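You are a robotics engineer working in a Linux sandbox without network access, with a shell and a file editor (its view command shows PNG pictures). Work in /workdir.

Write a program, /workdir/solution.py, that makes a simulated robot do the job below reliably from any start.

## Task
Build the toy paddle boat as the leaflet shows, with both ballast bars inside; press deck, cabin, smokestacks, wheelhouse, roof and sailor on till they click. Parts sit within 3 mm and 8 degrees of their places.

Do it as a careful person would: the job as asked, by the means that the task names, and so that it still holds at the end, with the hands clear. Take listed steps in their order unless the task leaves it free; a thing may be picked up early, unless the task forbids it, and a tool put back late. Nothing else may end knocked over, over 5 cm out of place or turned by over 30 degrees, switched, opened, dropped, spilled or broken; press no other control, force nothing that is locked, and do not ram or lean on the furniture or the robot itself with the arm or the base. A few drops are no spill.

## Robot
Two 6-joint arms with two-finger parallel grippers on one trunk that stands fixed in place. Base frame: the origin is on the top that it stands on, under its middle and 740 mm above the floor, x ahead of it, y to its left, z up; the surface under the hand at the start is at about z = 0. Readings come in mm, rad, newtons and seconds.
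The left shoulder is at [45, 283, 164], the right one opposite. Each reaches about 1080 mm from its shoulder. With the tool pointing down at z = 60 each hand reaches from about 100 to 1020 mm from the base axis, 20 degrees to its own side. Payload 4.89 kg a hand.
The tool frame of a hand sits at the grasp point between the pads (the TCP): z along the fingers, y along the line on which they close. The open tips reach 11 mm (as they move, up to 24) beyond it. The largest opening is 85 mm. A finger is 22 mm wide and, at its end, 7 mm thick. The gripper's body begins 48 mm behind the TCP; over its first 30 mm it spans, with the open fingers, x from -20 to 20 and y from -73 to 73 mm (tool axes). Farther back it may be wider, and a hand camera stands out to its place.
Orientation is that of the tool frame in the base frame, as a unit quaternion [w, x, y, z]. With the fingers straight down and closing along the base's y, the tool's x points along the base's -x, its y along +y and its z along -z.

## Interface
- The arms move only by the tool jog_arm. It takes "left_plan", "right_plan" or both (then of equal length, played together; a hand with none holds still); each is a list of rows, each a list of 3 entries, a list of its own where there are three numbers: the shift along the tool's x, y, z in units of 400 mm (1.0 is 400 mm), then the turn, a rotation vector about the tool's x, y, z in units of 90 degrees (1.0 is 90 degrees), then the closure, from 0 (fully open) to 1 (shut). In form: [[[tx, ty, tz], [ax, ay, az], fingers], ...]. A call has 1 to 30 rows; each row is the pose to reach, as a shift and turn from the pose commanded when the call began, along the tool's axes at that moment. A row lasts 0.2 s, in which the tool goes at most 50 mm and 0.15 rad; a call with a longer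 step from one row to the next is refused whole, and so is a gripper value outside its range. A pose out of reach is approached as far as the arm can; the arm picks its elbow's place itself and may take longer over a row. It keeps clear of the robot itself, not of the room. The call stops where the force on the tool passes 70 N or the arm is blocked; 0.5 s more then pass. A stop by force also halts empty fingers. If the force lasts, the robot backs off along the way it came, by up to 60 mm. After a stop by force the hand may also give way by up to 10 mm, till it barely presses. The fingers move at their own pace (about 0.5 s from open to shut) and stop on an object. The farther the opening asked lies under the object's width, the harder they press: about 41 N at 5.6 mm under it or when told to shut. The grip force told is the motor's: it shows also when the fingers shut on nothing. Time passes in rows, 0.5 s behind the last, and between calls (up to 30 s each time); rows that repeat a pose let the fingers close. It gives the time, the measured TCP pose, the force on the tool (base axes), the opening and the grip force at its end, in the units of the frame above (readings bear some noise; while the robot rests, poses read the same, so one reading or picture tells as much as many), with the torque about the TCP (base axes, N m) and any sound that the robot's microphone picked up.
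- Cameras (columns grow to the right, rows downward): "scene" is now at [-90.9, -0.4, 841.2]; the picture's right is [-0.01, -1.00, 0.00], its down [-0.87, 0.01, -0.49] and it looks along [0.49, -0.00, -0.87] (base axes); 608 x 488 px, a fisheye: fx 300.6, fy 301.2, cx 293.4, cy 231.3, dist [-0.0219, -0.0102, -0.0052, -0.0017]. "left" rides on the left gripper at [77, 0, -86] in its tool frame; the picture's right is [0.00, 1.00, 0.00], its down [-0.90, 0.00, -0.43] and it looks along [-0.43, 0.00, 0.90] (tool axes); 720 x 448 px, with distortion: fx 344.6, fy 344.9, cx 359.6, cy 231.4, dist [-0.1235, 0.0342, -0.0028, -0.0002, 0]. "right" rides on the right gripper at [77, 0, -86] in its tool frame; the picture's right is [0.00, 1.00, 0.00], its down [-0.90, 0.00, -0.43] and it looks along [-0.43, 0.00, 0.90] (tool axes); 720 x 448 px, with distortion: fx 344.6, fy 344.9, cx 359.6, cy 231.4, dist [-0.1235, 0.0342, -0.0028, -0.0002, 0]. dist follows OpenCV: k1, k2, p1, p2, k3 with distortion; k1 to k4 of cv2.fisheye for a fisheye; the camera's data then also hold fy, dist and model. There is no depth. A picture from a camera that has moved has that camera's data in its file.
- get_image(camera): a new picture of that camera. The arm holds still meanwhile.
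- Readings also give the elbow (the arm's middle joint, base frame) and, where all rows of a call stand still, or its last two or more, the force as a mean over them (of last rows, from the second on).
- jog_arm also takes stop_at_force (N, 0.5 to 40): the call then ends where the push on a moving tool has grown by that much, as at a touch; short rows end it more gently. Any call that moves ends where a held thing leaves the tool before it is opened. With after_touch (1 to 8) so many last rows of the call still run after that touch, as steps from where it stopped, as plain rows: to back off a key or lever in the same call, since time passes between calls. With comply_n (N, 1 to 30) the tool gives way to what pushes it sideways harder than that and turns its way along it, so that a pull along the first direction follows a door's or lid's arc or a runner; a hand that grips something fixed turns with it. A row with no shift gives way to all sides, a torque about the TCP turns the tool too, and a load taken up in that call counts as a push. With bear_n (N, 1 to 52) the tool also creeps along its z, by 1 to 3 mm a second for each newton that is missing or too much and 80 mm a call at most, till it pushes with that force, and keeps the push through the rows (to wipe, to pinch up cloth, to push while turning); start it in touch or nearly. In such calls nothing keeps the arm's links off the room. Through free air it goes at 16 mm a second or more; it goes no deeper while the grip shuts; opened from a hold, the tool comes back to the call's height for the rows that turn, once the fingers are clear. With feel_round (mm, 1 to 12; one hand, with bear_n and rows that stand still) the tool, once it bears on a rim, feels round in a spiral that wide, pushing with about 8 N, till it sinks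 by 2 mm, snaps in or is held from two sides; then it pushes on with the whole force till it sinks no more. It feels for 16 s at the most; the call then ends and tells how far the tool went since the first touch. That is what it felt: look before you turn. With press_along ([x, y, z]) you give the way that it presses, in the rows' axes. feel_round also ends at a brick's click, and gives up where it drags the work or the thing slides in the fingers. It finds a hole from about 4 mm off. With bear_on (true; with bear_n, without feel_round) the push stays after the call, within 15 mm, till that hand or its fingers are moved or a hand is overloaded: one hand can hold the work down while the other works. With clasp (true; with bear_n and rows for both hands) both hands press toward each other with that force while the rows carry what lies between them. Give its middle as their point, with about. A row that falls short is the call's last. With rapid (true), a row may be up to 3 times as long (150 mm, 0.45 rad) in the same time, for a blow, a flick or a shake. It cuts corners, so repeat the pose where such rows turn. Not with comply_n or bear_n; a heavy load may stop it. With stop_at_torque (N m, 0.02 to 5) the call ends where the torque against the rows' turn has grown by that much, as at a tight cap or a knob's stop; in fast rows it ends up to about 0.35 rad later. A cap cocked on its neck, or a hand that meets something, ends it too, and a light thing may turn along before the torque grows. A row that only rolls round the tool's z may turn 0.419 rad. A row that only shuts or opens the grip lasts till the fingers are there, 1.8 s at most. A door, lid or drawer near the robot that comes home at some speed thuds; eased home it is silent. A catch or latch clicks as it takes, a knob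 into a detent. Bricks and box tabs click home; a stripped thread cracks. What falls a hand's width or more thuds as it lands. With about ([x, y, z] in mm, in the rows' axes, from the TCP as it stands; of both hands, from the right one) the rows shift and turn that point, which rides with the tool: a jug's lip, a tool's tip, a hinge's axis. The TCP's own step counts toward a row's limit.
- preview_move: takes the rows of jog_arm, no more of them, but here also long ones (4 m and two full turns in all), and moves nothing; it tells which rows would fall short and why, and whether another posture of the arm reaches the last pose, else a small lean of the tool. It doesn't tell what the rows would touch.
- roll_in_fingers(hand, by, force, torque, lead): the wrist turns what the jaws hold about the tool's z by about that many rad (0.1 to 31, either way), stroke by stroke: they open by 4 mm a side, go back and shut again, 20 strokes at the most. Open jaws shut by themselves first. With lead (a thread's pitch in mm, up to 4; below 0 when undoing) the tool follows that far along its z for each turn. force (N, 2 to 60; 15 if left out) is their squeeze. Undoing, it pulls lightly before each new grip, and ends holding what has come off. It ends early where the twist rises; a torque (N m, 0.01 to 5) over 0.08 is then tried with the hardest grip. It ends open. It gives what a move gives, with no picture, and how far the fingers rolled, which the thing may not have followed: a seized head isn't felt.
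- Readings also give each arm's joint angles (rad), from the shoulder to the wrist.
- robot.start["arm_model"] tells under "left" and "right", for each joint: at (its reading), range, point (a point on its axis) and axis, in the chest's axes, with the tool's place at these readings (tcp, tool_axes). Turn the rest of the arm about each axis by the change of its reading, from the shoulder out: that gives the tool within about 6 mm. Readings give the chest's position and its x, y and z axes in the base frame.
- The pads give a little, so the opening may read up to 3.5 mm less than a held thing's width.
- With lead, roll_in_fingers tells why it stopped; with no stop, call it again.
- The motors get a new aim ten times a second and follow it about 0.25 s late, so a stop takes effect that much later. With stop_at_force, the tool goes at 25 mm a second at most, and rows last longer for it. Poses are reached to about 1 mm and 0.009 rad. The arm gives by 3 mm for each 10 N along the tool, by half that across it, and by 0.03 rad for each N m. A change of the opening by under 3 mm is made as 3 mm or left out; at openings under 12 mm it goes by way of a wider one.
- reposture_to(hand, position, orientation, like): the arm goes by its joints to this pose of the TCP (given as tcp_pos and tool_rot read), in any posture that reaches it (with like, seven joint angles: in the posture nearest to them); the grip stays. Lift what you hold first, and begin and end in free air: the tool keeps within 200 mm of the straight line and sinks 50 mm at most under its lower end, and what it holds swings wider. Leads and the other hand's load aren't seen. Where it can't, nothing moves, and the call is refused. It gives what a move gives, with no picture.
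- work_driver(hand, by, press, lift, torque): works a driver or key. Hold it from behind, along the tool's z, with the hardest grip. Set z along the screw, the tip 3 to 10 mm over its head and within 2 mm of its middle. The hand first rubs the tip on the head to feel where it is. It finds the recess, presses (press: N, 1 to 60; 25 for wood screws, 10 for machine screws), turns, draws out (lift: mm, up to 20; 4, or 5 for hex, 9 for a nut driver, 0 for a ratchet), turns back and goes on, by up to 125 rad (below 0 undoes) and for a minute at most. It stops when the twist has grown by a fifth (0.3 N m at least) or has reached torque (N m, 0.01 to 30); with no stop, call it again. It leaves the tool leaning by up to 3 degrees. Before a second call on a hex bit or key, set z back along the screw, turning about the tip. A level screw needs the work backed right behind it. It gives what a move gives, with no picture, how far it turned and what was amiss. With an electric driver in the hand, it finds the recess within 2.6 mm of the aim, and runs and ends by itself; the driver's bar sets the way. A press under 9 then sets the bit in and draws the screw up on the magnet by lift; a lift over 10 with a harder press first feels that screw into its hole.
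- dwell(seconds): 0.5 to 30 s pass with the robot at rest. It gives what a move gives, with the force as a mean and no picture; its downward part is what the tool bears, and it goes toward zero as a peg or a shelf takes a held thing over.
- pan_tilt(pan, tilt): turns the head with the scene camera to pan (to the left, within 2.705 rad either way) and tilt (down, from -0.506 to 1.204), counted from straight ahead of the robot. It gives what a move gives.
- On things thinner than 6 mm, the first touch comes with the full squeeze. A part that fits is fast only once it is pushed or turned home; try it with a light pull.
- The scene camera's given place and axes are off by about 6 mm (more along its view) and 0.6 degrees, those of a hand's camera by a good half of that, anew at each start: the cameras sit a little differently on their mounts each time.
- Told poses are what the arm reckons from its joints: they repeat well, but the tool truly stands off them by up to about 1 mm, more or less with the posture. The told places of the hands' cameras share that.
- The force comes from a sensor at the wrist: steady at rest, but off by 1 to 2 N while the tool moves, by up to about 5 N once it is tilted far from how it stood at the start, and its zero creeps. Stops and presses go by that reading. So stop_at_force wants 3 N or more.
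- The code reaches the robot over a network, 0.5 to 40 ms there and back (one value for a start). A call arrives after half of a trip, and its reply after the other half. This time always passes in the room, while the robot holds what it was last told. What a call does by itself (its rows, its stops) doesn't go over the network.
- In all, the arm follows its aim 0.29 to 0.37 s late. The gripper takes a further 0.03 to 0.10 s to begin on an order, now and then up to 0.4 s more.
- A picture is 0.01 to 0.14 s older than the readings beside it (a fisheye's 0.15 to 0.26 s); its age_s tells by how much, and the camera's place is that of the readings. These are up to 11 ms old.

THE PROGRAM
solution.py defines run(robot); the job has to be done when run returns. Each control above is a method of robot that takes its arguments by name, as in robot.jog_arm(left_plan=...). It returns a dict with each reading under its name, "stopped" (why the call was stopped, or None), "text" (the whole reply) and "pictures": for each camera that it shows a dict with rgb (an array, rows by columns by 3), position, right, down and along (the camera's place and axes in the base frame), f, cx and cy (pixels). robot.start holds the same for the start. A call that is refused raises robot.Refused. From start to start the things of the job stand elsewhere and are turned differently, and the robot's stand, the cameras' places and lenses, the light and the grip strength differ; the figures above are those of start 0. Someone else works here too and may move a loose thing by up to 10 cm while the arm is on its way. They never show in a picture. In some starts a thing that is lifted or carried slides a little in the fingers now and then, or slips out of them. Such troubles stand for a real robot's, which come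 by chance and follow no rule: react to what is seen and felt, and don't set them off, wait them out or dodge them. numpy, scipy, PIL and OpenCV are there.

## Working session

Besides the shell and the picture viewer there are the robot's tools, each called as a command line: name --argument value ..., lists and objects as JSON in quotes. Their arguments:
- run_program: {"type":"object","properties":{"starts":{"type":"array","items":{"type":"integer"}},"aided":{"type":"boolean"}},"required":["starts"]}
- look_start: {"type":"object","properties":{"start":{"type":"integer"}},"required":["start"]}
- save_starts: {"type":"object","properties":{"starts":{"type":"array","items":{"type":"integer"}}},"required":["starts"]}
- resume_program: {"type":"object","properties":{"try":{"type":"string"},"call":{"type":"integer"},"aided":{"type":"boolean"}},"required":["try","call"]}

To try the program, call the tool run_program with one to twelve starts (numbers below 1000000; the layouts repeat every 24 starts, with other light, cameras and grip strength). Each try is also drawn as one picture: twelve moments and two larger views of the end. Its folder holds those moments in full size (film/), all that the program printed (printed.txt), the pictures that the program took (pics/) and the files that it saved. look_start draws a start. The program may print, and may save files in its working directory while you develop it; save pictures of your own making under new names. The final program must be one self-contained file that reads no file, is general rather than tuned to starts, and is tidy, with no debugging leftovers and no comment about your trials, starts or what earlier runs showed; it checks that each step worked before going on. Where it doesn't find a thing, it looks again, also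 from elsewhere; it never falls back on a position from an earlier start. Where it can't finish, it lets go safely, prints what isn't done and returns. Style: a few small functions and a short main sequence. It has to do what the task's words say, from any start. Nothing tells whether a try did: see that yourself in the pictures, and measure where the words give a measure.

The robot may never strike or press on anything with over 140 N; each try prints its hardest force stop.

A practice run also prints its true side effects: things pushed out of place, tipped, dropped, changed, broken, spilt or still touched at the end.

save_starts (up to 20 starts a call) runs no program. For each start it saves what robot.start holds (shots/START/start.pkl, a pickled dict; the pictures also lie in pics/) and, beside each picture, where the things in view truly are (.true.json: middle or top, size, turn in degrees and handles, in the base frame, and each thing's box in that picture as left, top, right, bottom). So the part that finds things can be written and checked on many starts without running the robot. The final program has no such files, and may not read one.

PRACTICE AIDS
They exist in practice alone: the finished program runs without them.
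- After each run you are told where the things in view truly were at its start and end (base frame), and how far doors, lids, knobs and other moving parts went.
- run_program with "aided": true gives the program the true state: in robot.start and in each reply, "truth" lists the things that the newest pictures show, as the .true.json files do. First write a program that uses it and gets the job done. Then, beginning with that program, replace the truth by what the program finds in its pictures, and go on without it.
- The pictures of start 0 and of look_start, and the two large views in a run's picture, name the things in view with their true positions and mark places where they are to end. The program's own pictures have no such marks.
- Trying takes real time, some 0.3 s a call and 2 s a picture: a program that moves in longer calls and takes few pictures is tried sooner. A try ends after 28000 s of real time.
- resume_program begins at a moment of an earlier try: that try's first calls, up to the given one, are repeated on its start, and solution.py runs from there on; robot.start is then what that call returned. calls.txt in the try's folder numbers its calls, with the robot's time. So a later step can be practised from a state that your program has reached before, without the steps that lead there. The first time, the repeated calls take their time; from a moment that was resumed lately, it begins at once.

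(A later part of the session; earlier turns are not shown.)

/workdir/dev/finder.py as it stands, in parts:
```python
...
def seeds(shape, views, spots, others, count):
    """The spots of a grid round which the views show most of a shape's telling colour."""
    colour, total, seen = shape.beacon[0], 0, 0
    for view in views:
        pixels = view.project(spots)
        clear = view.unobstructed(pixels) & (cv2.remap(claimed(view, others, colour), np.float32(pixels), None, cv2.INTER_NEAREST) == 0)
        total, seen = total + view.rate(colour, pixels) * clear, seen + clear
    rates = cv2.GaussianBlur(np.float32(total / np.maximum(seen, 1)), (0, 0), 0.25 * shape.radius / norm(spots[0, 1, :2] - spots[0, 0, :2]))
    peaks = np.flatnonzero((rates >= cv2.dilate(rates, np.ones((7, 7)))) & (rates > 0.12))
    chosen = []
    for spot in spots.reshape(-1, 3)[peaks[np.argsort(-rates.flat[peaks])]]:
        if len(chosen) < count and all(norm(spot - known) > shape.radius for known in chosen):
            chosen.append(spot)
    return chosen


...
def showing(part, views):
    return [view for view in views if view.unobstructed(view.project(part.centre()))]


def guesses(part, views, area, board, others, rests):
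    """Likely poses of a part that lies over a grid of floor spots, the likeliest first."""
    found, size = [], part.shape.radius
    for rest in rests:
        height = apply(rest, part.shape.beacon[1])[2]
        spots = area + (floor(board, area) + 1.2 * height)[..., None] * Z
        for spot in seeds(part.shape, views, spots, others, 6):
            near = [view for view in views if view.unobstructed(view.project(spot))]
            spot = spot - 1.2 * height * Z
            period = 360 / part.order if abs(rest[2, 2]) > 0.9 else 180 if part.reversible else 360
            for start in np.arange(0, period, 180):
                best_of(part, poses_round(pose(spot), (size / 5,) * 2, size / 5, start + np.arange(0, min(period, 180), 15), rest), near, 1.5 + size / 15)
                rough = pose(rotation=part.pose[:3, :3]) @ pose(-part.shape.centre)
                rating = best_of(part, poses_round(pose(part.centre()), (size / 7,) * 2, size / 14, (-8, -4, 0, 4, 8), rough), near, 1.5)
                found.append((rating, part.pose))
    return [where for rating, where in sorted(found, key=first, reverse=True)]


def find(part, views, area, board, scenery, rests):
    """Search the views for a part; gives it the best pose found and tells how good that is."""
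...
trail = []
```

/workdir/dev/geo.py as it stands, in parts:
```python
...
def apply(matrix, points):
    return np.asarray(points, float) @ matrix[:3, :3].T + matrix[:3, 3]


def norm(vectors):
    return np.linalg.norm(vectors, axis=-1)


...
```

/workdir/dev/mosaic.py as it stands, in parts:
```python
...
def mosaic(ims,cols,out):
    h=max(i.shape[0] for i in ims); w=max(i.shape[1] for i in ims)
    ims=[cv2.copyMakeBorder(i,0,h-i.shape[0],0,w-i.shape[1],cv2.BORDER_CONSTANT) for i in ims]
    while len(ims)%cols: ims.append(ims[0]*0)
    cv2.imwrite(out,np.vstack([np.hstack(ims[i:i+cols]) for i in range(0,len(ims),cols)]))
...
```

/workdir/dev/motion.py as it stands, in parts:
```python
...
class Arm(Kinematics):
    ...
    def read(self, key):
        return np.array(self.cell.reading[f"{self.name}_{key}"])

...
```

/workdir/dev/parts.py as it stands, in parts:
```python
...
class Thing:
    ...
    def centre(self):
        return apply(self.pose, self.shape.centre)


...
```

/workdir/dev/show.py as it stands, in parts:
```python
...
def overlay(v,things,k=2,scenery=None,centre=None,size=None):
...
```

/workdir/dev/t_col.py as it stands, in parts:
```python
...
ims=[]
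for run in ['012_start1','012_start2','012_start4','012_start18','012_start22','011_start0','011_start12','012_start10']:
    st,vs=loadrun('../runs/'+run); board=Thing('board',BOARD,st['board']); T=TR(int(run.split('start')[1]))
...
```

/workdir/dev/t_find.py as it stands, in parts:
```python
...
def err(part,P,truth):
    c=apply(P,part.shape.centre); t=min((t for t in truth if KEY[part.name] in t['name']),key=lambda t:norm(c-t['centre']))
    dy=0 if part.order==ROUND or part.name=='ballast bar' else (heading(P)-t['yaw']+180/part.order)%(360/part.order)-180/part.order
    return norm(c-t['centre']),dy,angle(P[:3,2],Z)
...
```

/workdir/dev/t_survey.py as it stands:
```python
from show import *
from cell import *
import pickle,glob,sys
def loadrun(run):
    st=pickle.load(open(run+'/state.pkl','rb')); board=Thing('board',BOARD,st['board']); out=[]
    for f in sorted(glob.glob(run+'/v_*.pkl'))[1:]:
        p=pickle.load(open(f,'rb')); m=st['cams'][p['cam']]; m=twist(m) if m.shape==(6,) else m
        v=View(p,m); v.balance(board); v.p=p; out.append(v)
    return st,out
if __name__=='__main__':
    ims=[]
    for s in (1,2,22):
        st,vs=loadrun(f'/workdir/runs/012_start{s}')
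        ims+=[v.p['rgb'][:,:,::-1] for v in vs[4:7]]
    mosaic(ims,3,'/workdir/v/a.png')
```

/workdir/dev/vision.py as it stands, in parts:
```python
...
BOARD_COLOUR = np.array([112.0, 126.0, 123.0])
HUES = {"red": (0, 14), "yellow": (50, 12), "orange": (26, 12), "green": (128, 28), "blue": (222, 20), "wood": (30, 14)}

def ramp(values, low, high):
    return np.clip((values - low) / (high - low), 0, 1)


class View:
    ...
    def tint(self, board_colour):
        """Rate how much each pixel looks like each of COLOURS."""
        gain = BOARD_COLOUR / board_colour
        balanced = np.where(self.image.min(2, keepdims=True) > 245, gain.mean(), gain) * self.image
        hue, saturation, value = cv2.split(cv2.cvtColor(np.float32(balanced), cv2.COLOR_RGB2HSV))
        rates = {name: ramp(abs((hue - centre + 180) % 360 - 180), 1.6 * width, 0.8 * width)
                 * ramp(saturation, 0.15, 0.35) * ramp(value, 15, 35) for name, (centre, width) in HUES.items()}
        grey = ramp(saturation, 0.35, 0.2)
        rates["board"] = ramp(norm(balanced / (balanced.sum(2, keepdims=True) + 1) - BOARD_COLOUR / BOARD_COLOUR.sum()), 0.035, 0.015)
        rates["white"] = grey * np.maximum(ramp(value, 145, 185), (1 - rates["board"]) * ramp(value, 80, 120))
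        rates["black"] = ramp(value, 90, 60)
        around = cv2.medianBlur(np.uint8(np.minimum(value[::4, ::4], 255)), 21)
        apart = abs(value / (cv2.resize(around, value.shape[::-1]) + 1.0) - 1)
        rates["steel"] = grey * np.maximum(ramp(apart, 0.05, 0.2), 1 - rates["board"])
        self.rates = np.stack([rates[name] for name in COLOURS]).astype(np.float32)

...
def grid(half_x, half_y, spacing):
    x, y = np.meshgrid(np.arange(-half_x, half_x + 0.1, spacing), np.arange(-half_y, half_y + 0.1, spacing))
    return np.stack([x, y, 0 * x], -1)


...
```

View /workdir/v/a.png

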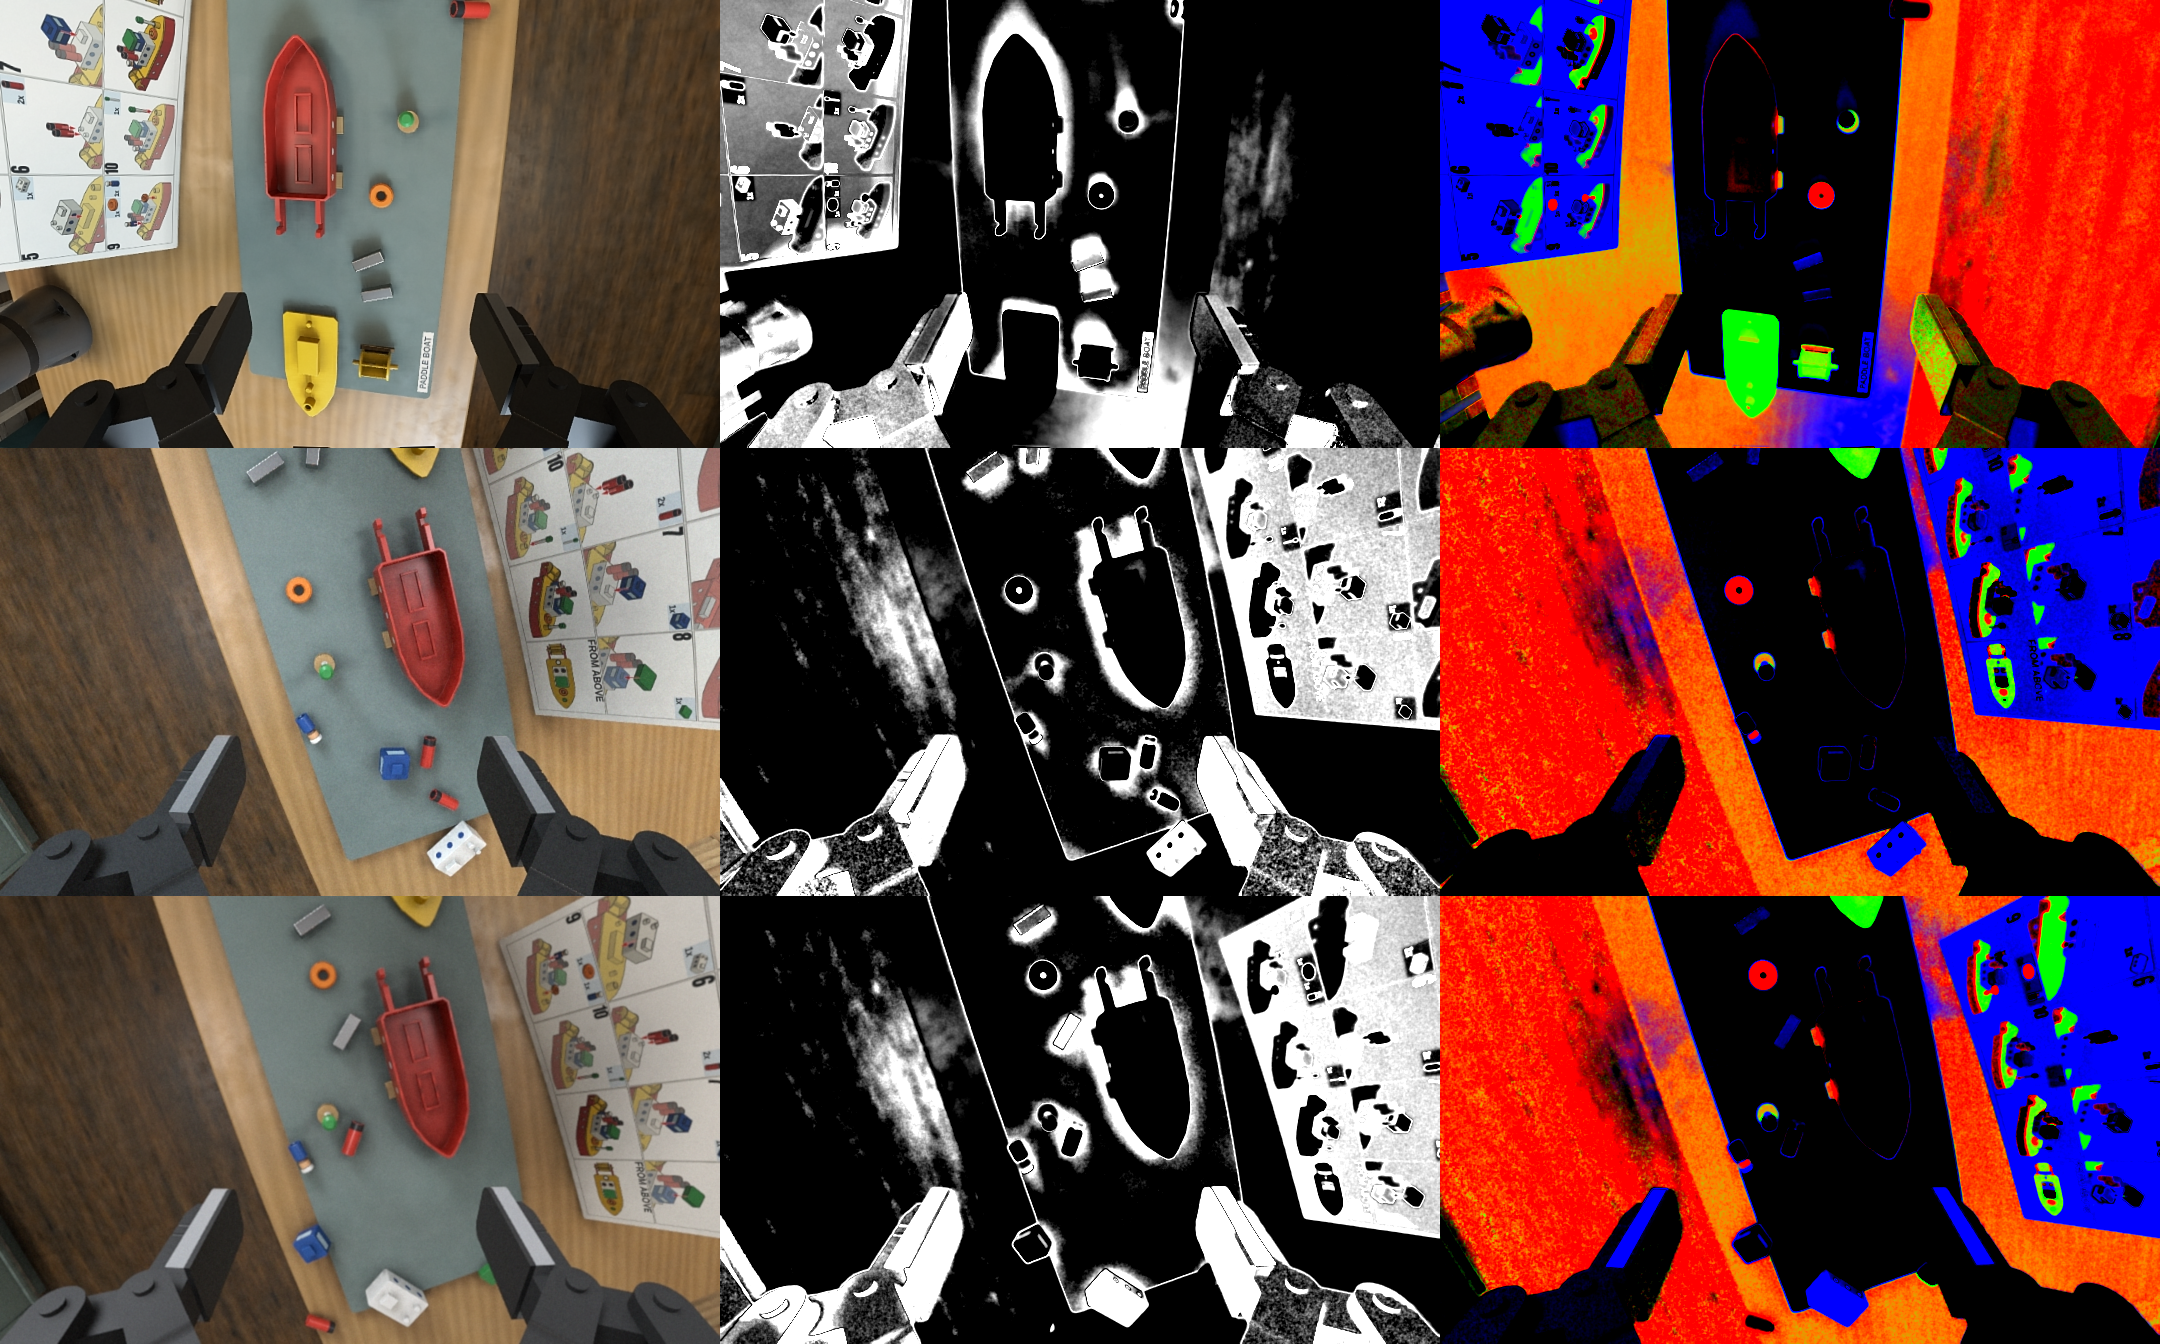

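```bash
cd /workdir/dev; python3 - <<'EOF'
s=open('vision.py').read()
a=s.index("        rates = {name: ramp("); b=s.index("        self.rates = np.stack")
s=s[:a]+'''        rates = {name: ramp(abs((hue - centre + 180) % 360 - 180), width + 6, width)
                 * ramp(saturation, 0.15, 0.35) * ramp(value, 15, 35) for name, (centre, width) in HUES.items()}
        rates["orange"] *= ramp(saturation, 0.36, 0.6) / 2 + ramp(value, 70, 130) / 2
        rates["board"] = ramp(balanced @ [-0.5, 1, -0.5] / (balanced.sum(2) + 1), 0.006, 0.018)
        grey = ramp(saturation, 0.33, 0.18)
        rates["white"] = grey * np.maximum(ramp(value, 145, 185), (1 - rates["board"]) * ramp(value, 80, 120))
        rates["black"] = ramp(value, 90, 60)
        rates["steel"] = grey * np.maximum(1 - rates["board"], 0.3 + 0.7 * ramp(value, 145, 170))
'''+s[b:]
s=s.replace('''HUES = {"red": (0, 14), "yellow": (50, 12), "orange": (26, 12), "green": (128, 28), "blue": (222, 20), "wood": (30, 14)}''',
'''HUES = {"red": (0, 13), "yellow": (53, 11), "orange": (26, 10), "green": (128, 28), "blue": (222, 20), "wood": (28, 14)}''')
open('vision.py','w').write(s)
s=open('finder.py').read()
a=s.index("    rates = cv2.GaussianBlur("); b=s.index("    chosen = []")
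s=s[:a]+'''    rates, blur = np.float32(total / np.maximum(seen, 1)), 0.25 * shape.radius / norm(spots[0, 1, :2] - spots[0, 0, :2])
    rates = cv2.GaussianBlur(rates, (0, 0), blur)
    rates -= cv2.morphologyEx(rates, cv2.MORPH_OPEN, np.ones((int(10 * blur),) * 2))
    peaks = np.flatnonzero((rates >= cv2.dilate(rates, np.ones((7, 7)))) & (rates > 0.1))
'''+s[b:]
s=s.replace("spots, others, 6)","spots, others, 10)")
open('finder.py','w').write(s)
EOF
python3 t_find.py ../runs/012_start{1,2,4,10} > /tmp/a.txt & python3 t_find.py ../runs/012_start{18,22} ../runs/011_start{0,12}; wait; cat /tmp/a.txt
```

```text
start18 11s  deck 0.77/0.25 1; cabin 0.70/0.55 3; wheel 0.67/0.04 2; house 0.85/0.10 5; roof 0.79/0.04 2; mast 0.57/0.00 6; ailor 0.88/0.00 2; stack 0.84/0.00 3; stack 0.74/0.22 1;  ring 0.64/0.20 2; t bar 0.54/0.34 4; t bar 0.52/0.44 2;
start22 9s  deck 0.75/0.28 3; cabin 0.81/0.59 2; wheel 0.77/0.03 4; house 0.74/0.13 5; roof 0.98/0.02 5; mast 0.75/0.00 2; ailor 0.78/0.13 2; stack 0.94/0.00 1; stack 0.92/0.00 2;  ring 0.77/0.09 1; t bar 0.82/0.37 1; t bar 0.57/0.37 3;
_start0 12s  deck 0.79/0.28 2; cabin 0.80/0.47 3; wheel 0.69/0.04 3; house 0.78/0.10 2; roof 0.98/0.07 3; mast 0.76/0.00 1; ailor 0.76/0.29 2; stack 0.98/0.00 5; stack 0.91/0.00 3;  ring 0.72/0.19 2; t bar 0.83/0.26 2; t bar 0.69/0.26 2;
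start12 6s  deck 0.72/0.23 2; cabin 0.43/0.40 4; wheel 0.72/0.05 2; house 0.57/0.42 3; roof 0.83/0.04 4; mast 0.83/0.00 5; ailor 0.90/0.24 6; stack 0.92/0.57 8; stack 0.79/0.57 8;  ring 0.75/0.13 6; t bar 0.84/0.42 5; t bar 0.65/0.42 1;
_start1 11s  deck 0.84/0.28 1; cabin 0.84/0.62 2; wheel 0.74/0.07 2; house 0.77/0.12 9; roof 0.97/0.05 2; mast 0.77/0.00 1; ailor 0.87/0.27 2; stack 0.99/0.00 3; stack 0.62/0.00 10;  ring 0.76/0.10 1; t bar 0.71/0.26 1; t bar 0.53/0.26 1;
_start2 9s  deck 0.84/0.25 2; cabin 0.66/0.53 1; wheel 0.71/0.10 1; house 0.65/0.13 1; roof 0.85/0.03 3; mast 0.53/0.00 1; ailor 0.69/0.19 1; stack 0.87/0.00 2; stack 0.81/0.00 4;  ring 0.69/0.11 1; t bar 0.80/0.66 9; t bar 0.66/0.66 277;
_start4 6s  deck 0.68/0.21 2; cabin 0.68/0.55 1; wheel 0.62/0.04 2; house 0.63/0.10 2; roof 0.65/0.09 4; mast 0.72/0.00 3; ailor 0.82/0.33 4; stack 0.90/0.00 2; stack 0.82/0.00 1;  ring 0.74/0.14 1; t bar 0.59/0.49 2; t bar 0.58/0.49 1;
start10 8s  deck 0.36/0.22 4; cabin 0.65/0.53 4; wheel 0.51/0.09 9; house 0.15/0.15 16 yaw37; roof 0.99/0.06 6; mast 0.39/0.00 7; ailor 0.42/0.42 20; stack 0.91/0.74 7; stack 0.60/0.39 7;  ring 0.39/0.08 11; t bar 0.57/0.57 186; t bar 0.47/0.38 6;
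```

```bash
cd /workdir/dev; cat > t_bar.py <<'EOF'
from t_find import *
from reach import truth as TR
ims=[]
for run in ['012_start1','012_start2','012_start4','012_start18','012_start22','011_start12']:
    st,vs=loadrun('../runs/'+run); truth=TR(int(run.split('start')[1]))
    survey=[v for v in vs if v.p['stage']=='survey'][-3:]
    board=Thing('board',BOARD,st['board']); things=[board,Thing('hull',HULL,st['hull']),Thing('leaflet',LEAFLET,st['leaflet'])]
    area=apply(board.pose,grid(450,230,3)+(0,-20,-9)); parts=kit()
    find(parts[4],survey,area,board,things,parts[4].rests[:1]); things.append(parts[4])
    finder.trail.clear(); b=parts[0]; find(b,survey,area,board,things,b.rests[:1])
    for q,P,ev in finder.trail:
        b.pose=P; v=showing(b,survey)[0]; im=overlay(v,[b],4,centre=b.centre(),size=(300,300))
        cv2.putText(im,f'{ev[0]:.2f} {ev[1]:.2f} z{P[2,3]:.0f} e{err(b,P,truth)[0]:.0f} n{len(showing(b,survey))}',(3,15),0,.55,(0,0,255),2); ims.append(im)
mosaic(ims,8,'/workdir/v/a.png')
EOF
python3 t_bar.py
```

```text
(no output)
```

View /workdir/v/a.png

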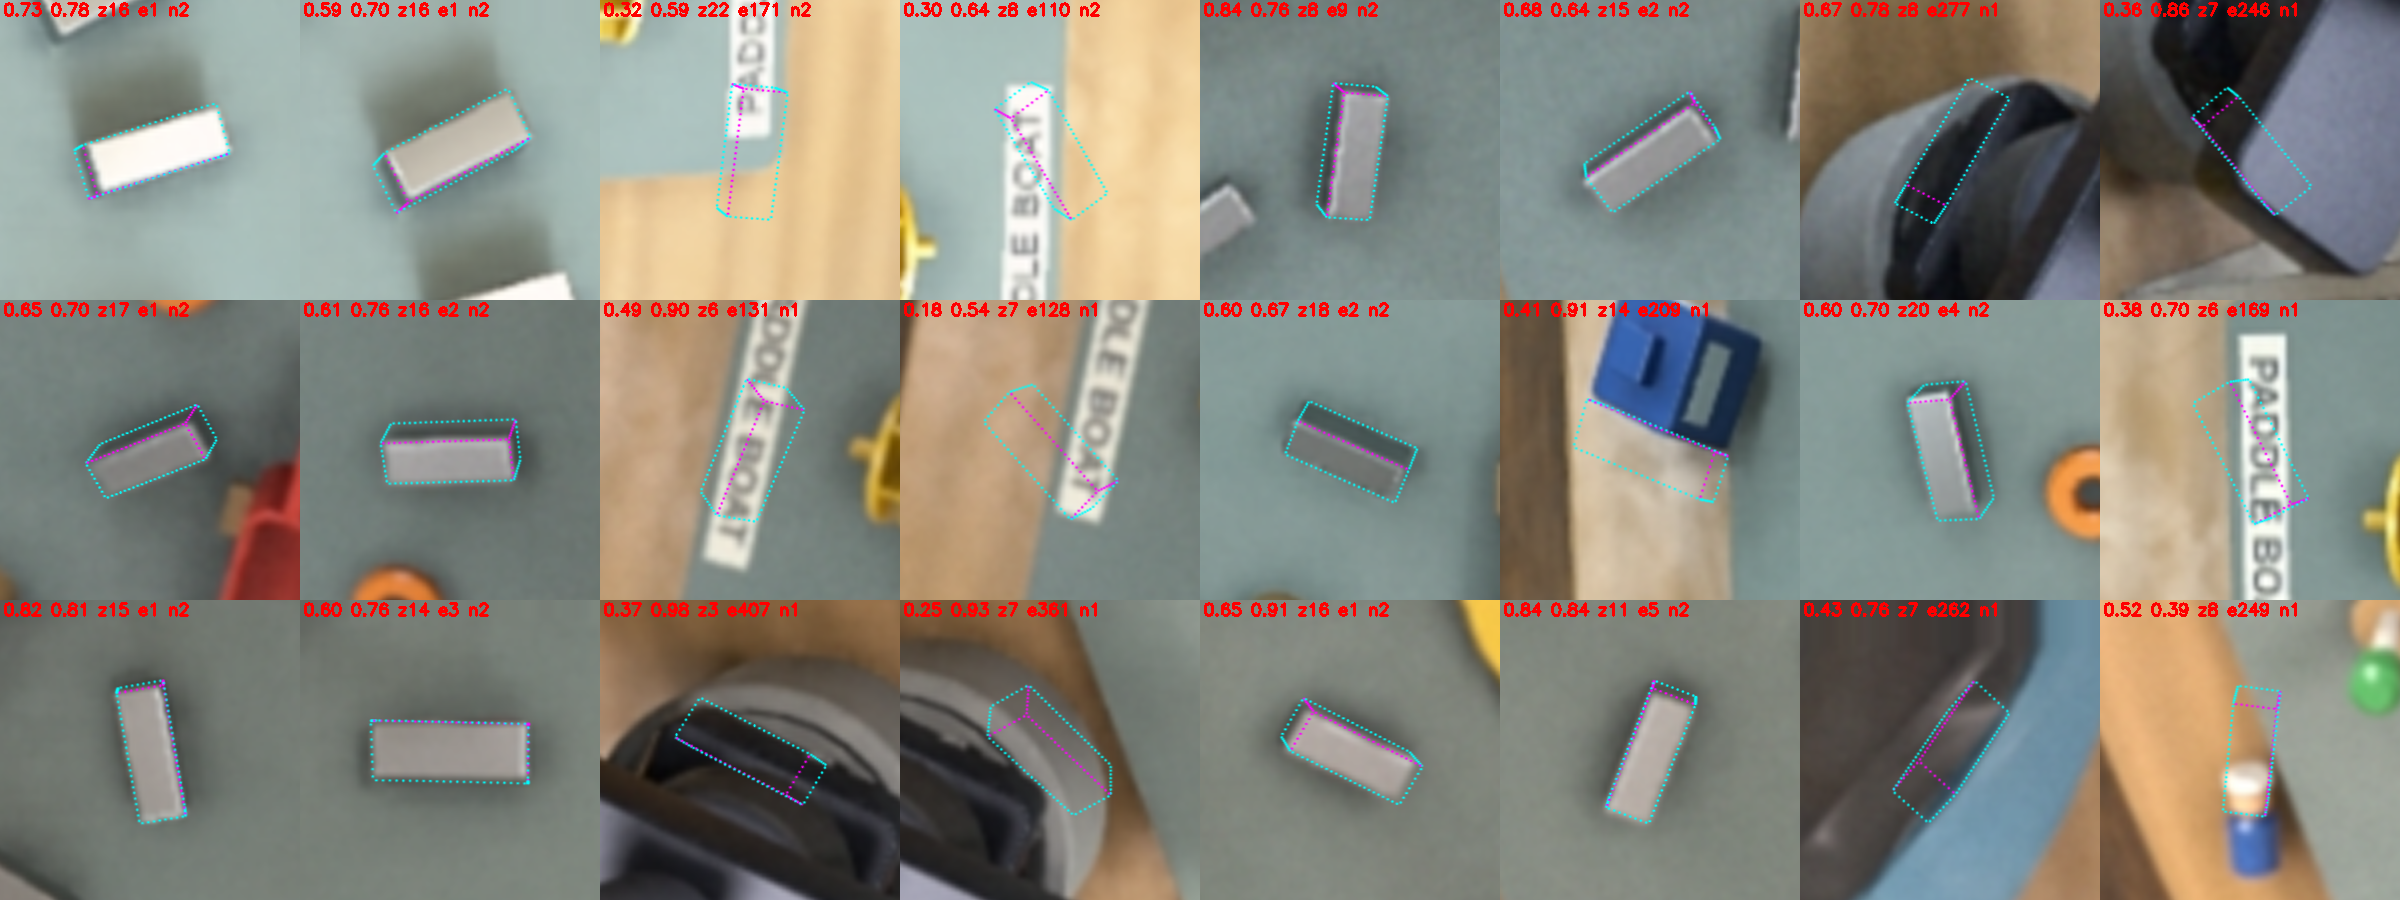

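```bash
cd /workdir; ls; wc -l dev/*.py; cat dev/geo.py
```

```text
dev
pics
runs
shots
solution.py
start0
v
  122 dev/arm.py
   40 dev/ba.py
   31 dev/base.py
  140 dev/cell.py
   37 dev/exp.py
   89 dev/finder.py
   98 dev/fit0.py
  169 dev/geo.py
   13 dev/mosaic.py
  196 dev/motion.py
   22 dev/ortho.py
  116 dev/parts.py
   40 dev/parts_param.py
   37 dev/reach.py
   12 dev/show.py
   24 dev/spy.py
   14 dev/t_bar.py
   18 dev/t_col.py
   24 dev/t_find.py
   27 dev/t_scene.py
   15 dev/t_survey.py
  194 dev/vision.py
 1478 total
import itertools
from functools import cached_property

import cv2
import numpy as np
from scipy.optimize import least_squares
from scipy.spatial import cKDTree
from scipy.spatial.transform import Rotation

# ---------------------------------------------------------------- geometry
# Lengths are in mm; poses are 4 x 4 matrices.

X, Y, Z = np.eye(3)


def pose(position=(0, 0, 0), rotation=np.eye(3)):
    matrix = np.eye(4)
    matrix[:3, :3], matrix[:3, 3] = rotation, position
    return matrix


def shift(x=0.0, y=0.0, z=0.0):
    return pose((x, y, z))


def turn(axis, degrees):
    return pose(rotation=cv2.Rodrigues(np.radians(degrees) * np.asarray(axis, float))[0])


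def twist(step):
    """The pose for a shift (mm) and a rotation vector (rad)."""
    return pose(step[:3], cv2.Rodrigues(np.array(step[3:], float))[0])


def untwist(matrix):
    return np.r_[matrix[:3, 3], Rotation.from_matrix(matrix[:3, :3]).as_rotvec()]


def inv(matrix):
    return pose(-matrix[:3, :3].T @ matrix[:3, 3], matrix[:3, :3].T)


def apply(matrix, points):
    return np.asarray(points, float) @ matrix[:3, :3].T + matrix[:3, 3]


def norm(vectors):
    return np.linalg.norm(vectors, axis=-1)


def unit(vectors):
    return vectors / (norm(vectors)[..., None] + 1e-12)


def angle(a, b):
    return np.degrees(np.arccos(np.clip(unit(a) @ unit(b), -1, 1)))


def heading(matrix):
    return np.degrees(np.arctan2(matrix[1, 0], matrix[0, 0]))


def first(option):
    return option[0]


def circle(radius, x=0.0, y=0.0, corners=24):
    a = np.arange(corners) * 2 * np.pi / corners
    return np.c_[x + radius * np.cos(a), y + radius * np.sin(a)]


def rectangle(half_x, half_y, x=0.0, y=0.0, radius=0.0):
    arc = np.radians([0, 22.5, 45, 67.5, 90] if radius else [0])
    return np.vstack([np.c_[x + sx * (half_x - radius) + radius * np.cos(arc + k * np.pi / 2),
                            y + sy * (half_y - radius) + radius * np.sin(arc + k * np.pi / 2)]
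                      for k, (sx, sy) in enumerate([(1, 1), (-1, 1), (-1, -1), (1, -1)])])


def loft(colour, *levels, at=np.eye(4)):
    """A solid skinned over (outline, height[, colour from here on]) levels."""
    rings, colours = [], []
    for outline, height, *paint in levels:
        colour = paint[0] if paint else colour
        rings.append(apply(at, np.c_[outline, np.full(len(outline), height)]))
        colours.append(colour)
    return np.array(rings), colours


def prism(colour, outline, bottom, top, at=np.eye(4)):
    return loft(colour, (outline, bottom), (outline, top), at=at)


def lathe(colour, *profile, x=0.0, y=0.0, at=np.eye(4)):
    return loft(colour, *[(circle(r, x, y), *rest) for r, *rest in profile], at=at)


class Shape:
    """Triangles, edges and surface points of a set of lofts."""

    def __init__(self, *lofts):
        triangles, paints, edges, sides, colours = [], [], [], [], []
        for rings, paint in lofts:
            ahead = np.roll(rings, -1, 1)
            up = unit(np.cross(rings[0], ahead[0]).sum(0))
            walls = unit(np.cross(ahead[1:] - rings[:-1], rings[1:] - ahead[:-1]))
            faces = np.concatenate([walls[:1] * 0 - up, walls, walls[:1] * 0 + up])
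            tint = [COLOURS.index(c) for c in paint[:1] + paint]
            count = rings.shape[1]
            for k in range(len(rings)):
                edges.append(np.stack([rings[k], ahead[k]], 1))
                sides.append(np.stack([faces[k], faces[k + 1]], 1))
                colours += [tint[k:k + 2]] * count
            for k in range(len(walls)):
                edges.append(np.stack([rings[k], rings[k + 1]], 1))
                sides.append(np.stack([walls[k], np.roll(walls[k], 1, 0)], 1))
                colours += [[tint[k + 1]] * 2] * count
                triangles += [np.stack([rings[k], ahead[k], ahead[k + 1]], 1),
                              np.stack([rings[k], ahead[k + 1], rings[k + 1]], 1)]
                paints += [tint[k + 1]] * 2 * count
            for cap, colour in ((rings[0][::-1], tint[0]), (rings[-1], tint[-1])):
                triangles.append(np.stack([cap[2:] * 0 + cap[0], cap[1:-1], cap[2:]], 1))
                paints += [colour] * (count - 2)
        self.triangles, self.paints = np.vstack(triangles), np.array(paints)
        self.edges, self.sides, self.colours = np.vstack(edges), np.vstack(sides), np.array(colours)
        self.corners = np.vstack([rings.reshape(-1, 3) for rings, _ in lofts])
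        self.centre = (self.corners.min(0) + self.corners.max(0)) / 2
        self.radius = norm(self.corners - self.centre).max()
        self.painted = self.colours[:, 0] != self.colours[:, 1]
        self.creased = (self.sides[:, 0] * self.sides[:, 1]).sum(1) < 0.8
        self.edge_of, self.edge_points = self.sample_edges(spacing=1.2 + self.radius / 40)

    @cached_property
    def skin(self):
        return self.surface(spacing=1 + self.radius / 20)

    @cached_property
    def beacon(self):
        """The most telling colour and the middle of where it is."""
        points, _, colours = self.skin
        colour = (np.bincount(colours, minlength=len(COLOURS)) * np.where(np.arange(len(COLOURS)) < 5, 10, 1)).argmax()
        return colour, points[colours == colour].mean(0)

    @cached_property
    def cloud(self):
        """Points that stand for the shape as an obstacle, without the plate of the board."""
        points, _, colours = self.surface(spacing=3.5)
        corners = self.triangles[self.paints != COLOURS.index("board")].reshape(-1, 3)
        return np.vstack([points[colours != COLOURS.index("board")], np.unique(corners.round(), axis=0)])

    def sample_edges(self, spacing):
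        lengths = norm(self.edges[:, 1] - self.edges[:, 0])
        counts = np.maximum(1, np.round(lengths / spacing)).astype(int)
        along = np.concatenate([(np.arange(n) + 0.5) / n for n in counts])[:, None]
        edge_of = np.repeat(np.arange(len(counts)), counts)
        return edge_of, self.edges[edge_of, 0] * (1 - along) + self.edges[edge_of, 1] * along

    def surface(self, spacing):
        """Points about `spacing` apart on the surface, with their normals and colours."""
        a, b, c = self.triangles.transpose(1, 0, 2)
        normals = np.cross(b - a, c - a)
        share = np.cumsum(norm(normals)) / 2 / spacing ** 2
        steps = np.arange(int(share[-1])) + 0.5
        which = np.searchsorted(share, steps)
        u, v = np.sqrt(steps * 0.7548777 % 1)[:, None], (steps * 0.5698403 % 1)[:, None]
        points = a[which] * (1 - u) + b[which] * u * (1 - v) + c[which] * u * v
        return points, unit(normals[which]), self.paints[which]


COLOURS = ["red", "yellow", "orange", "green", "blue", "white", "black", "steel", "wood", "board"]
```

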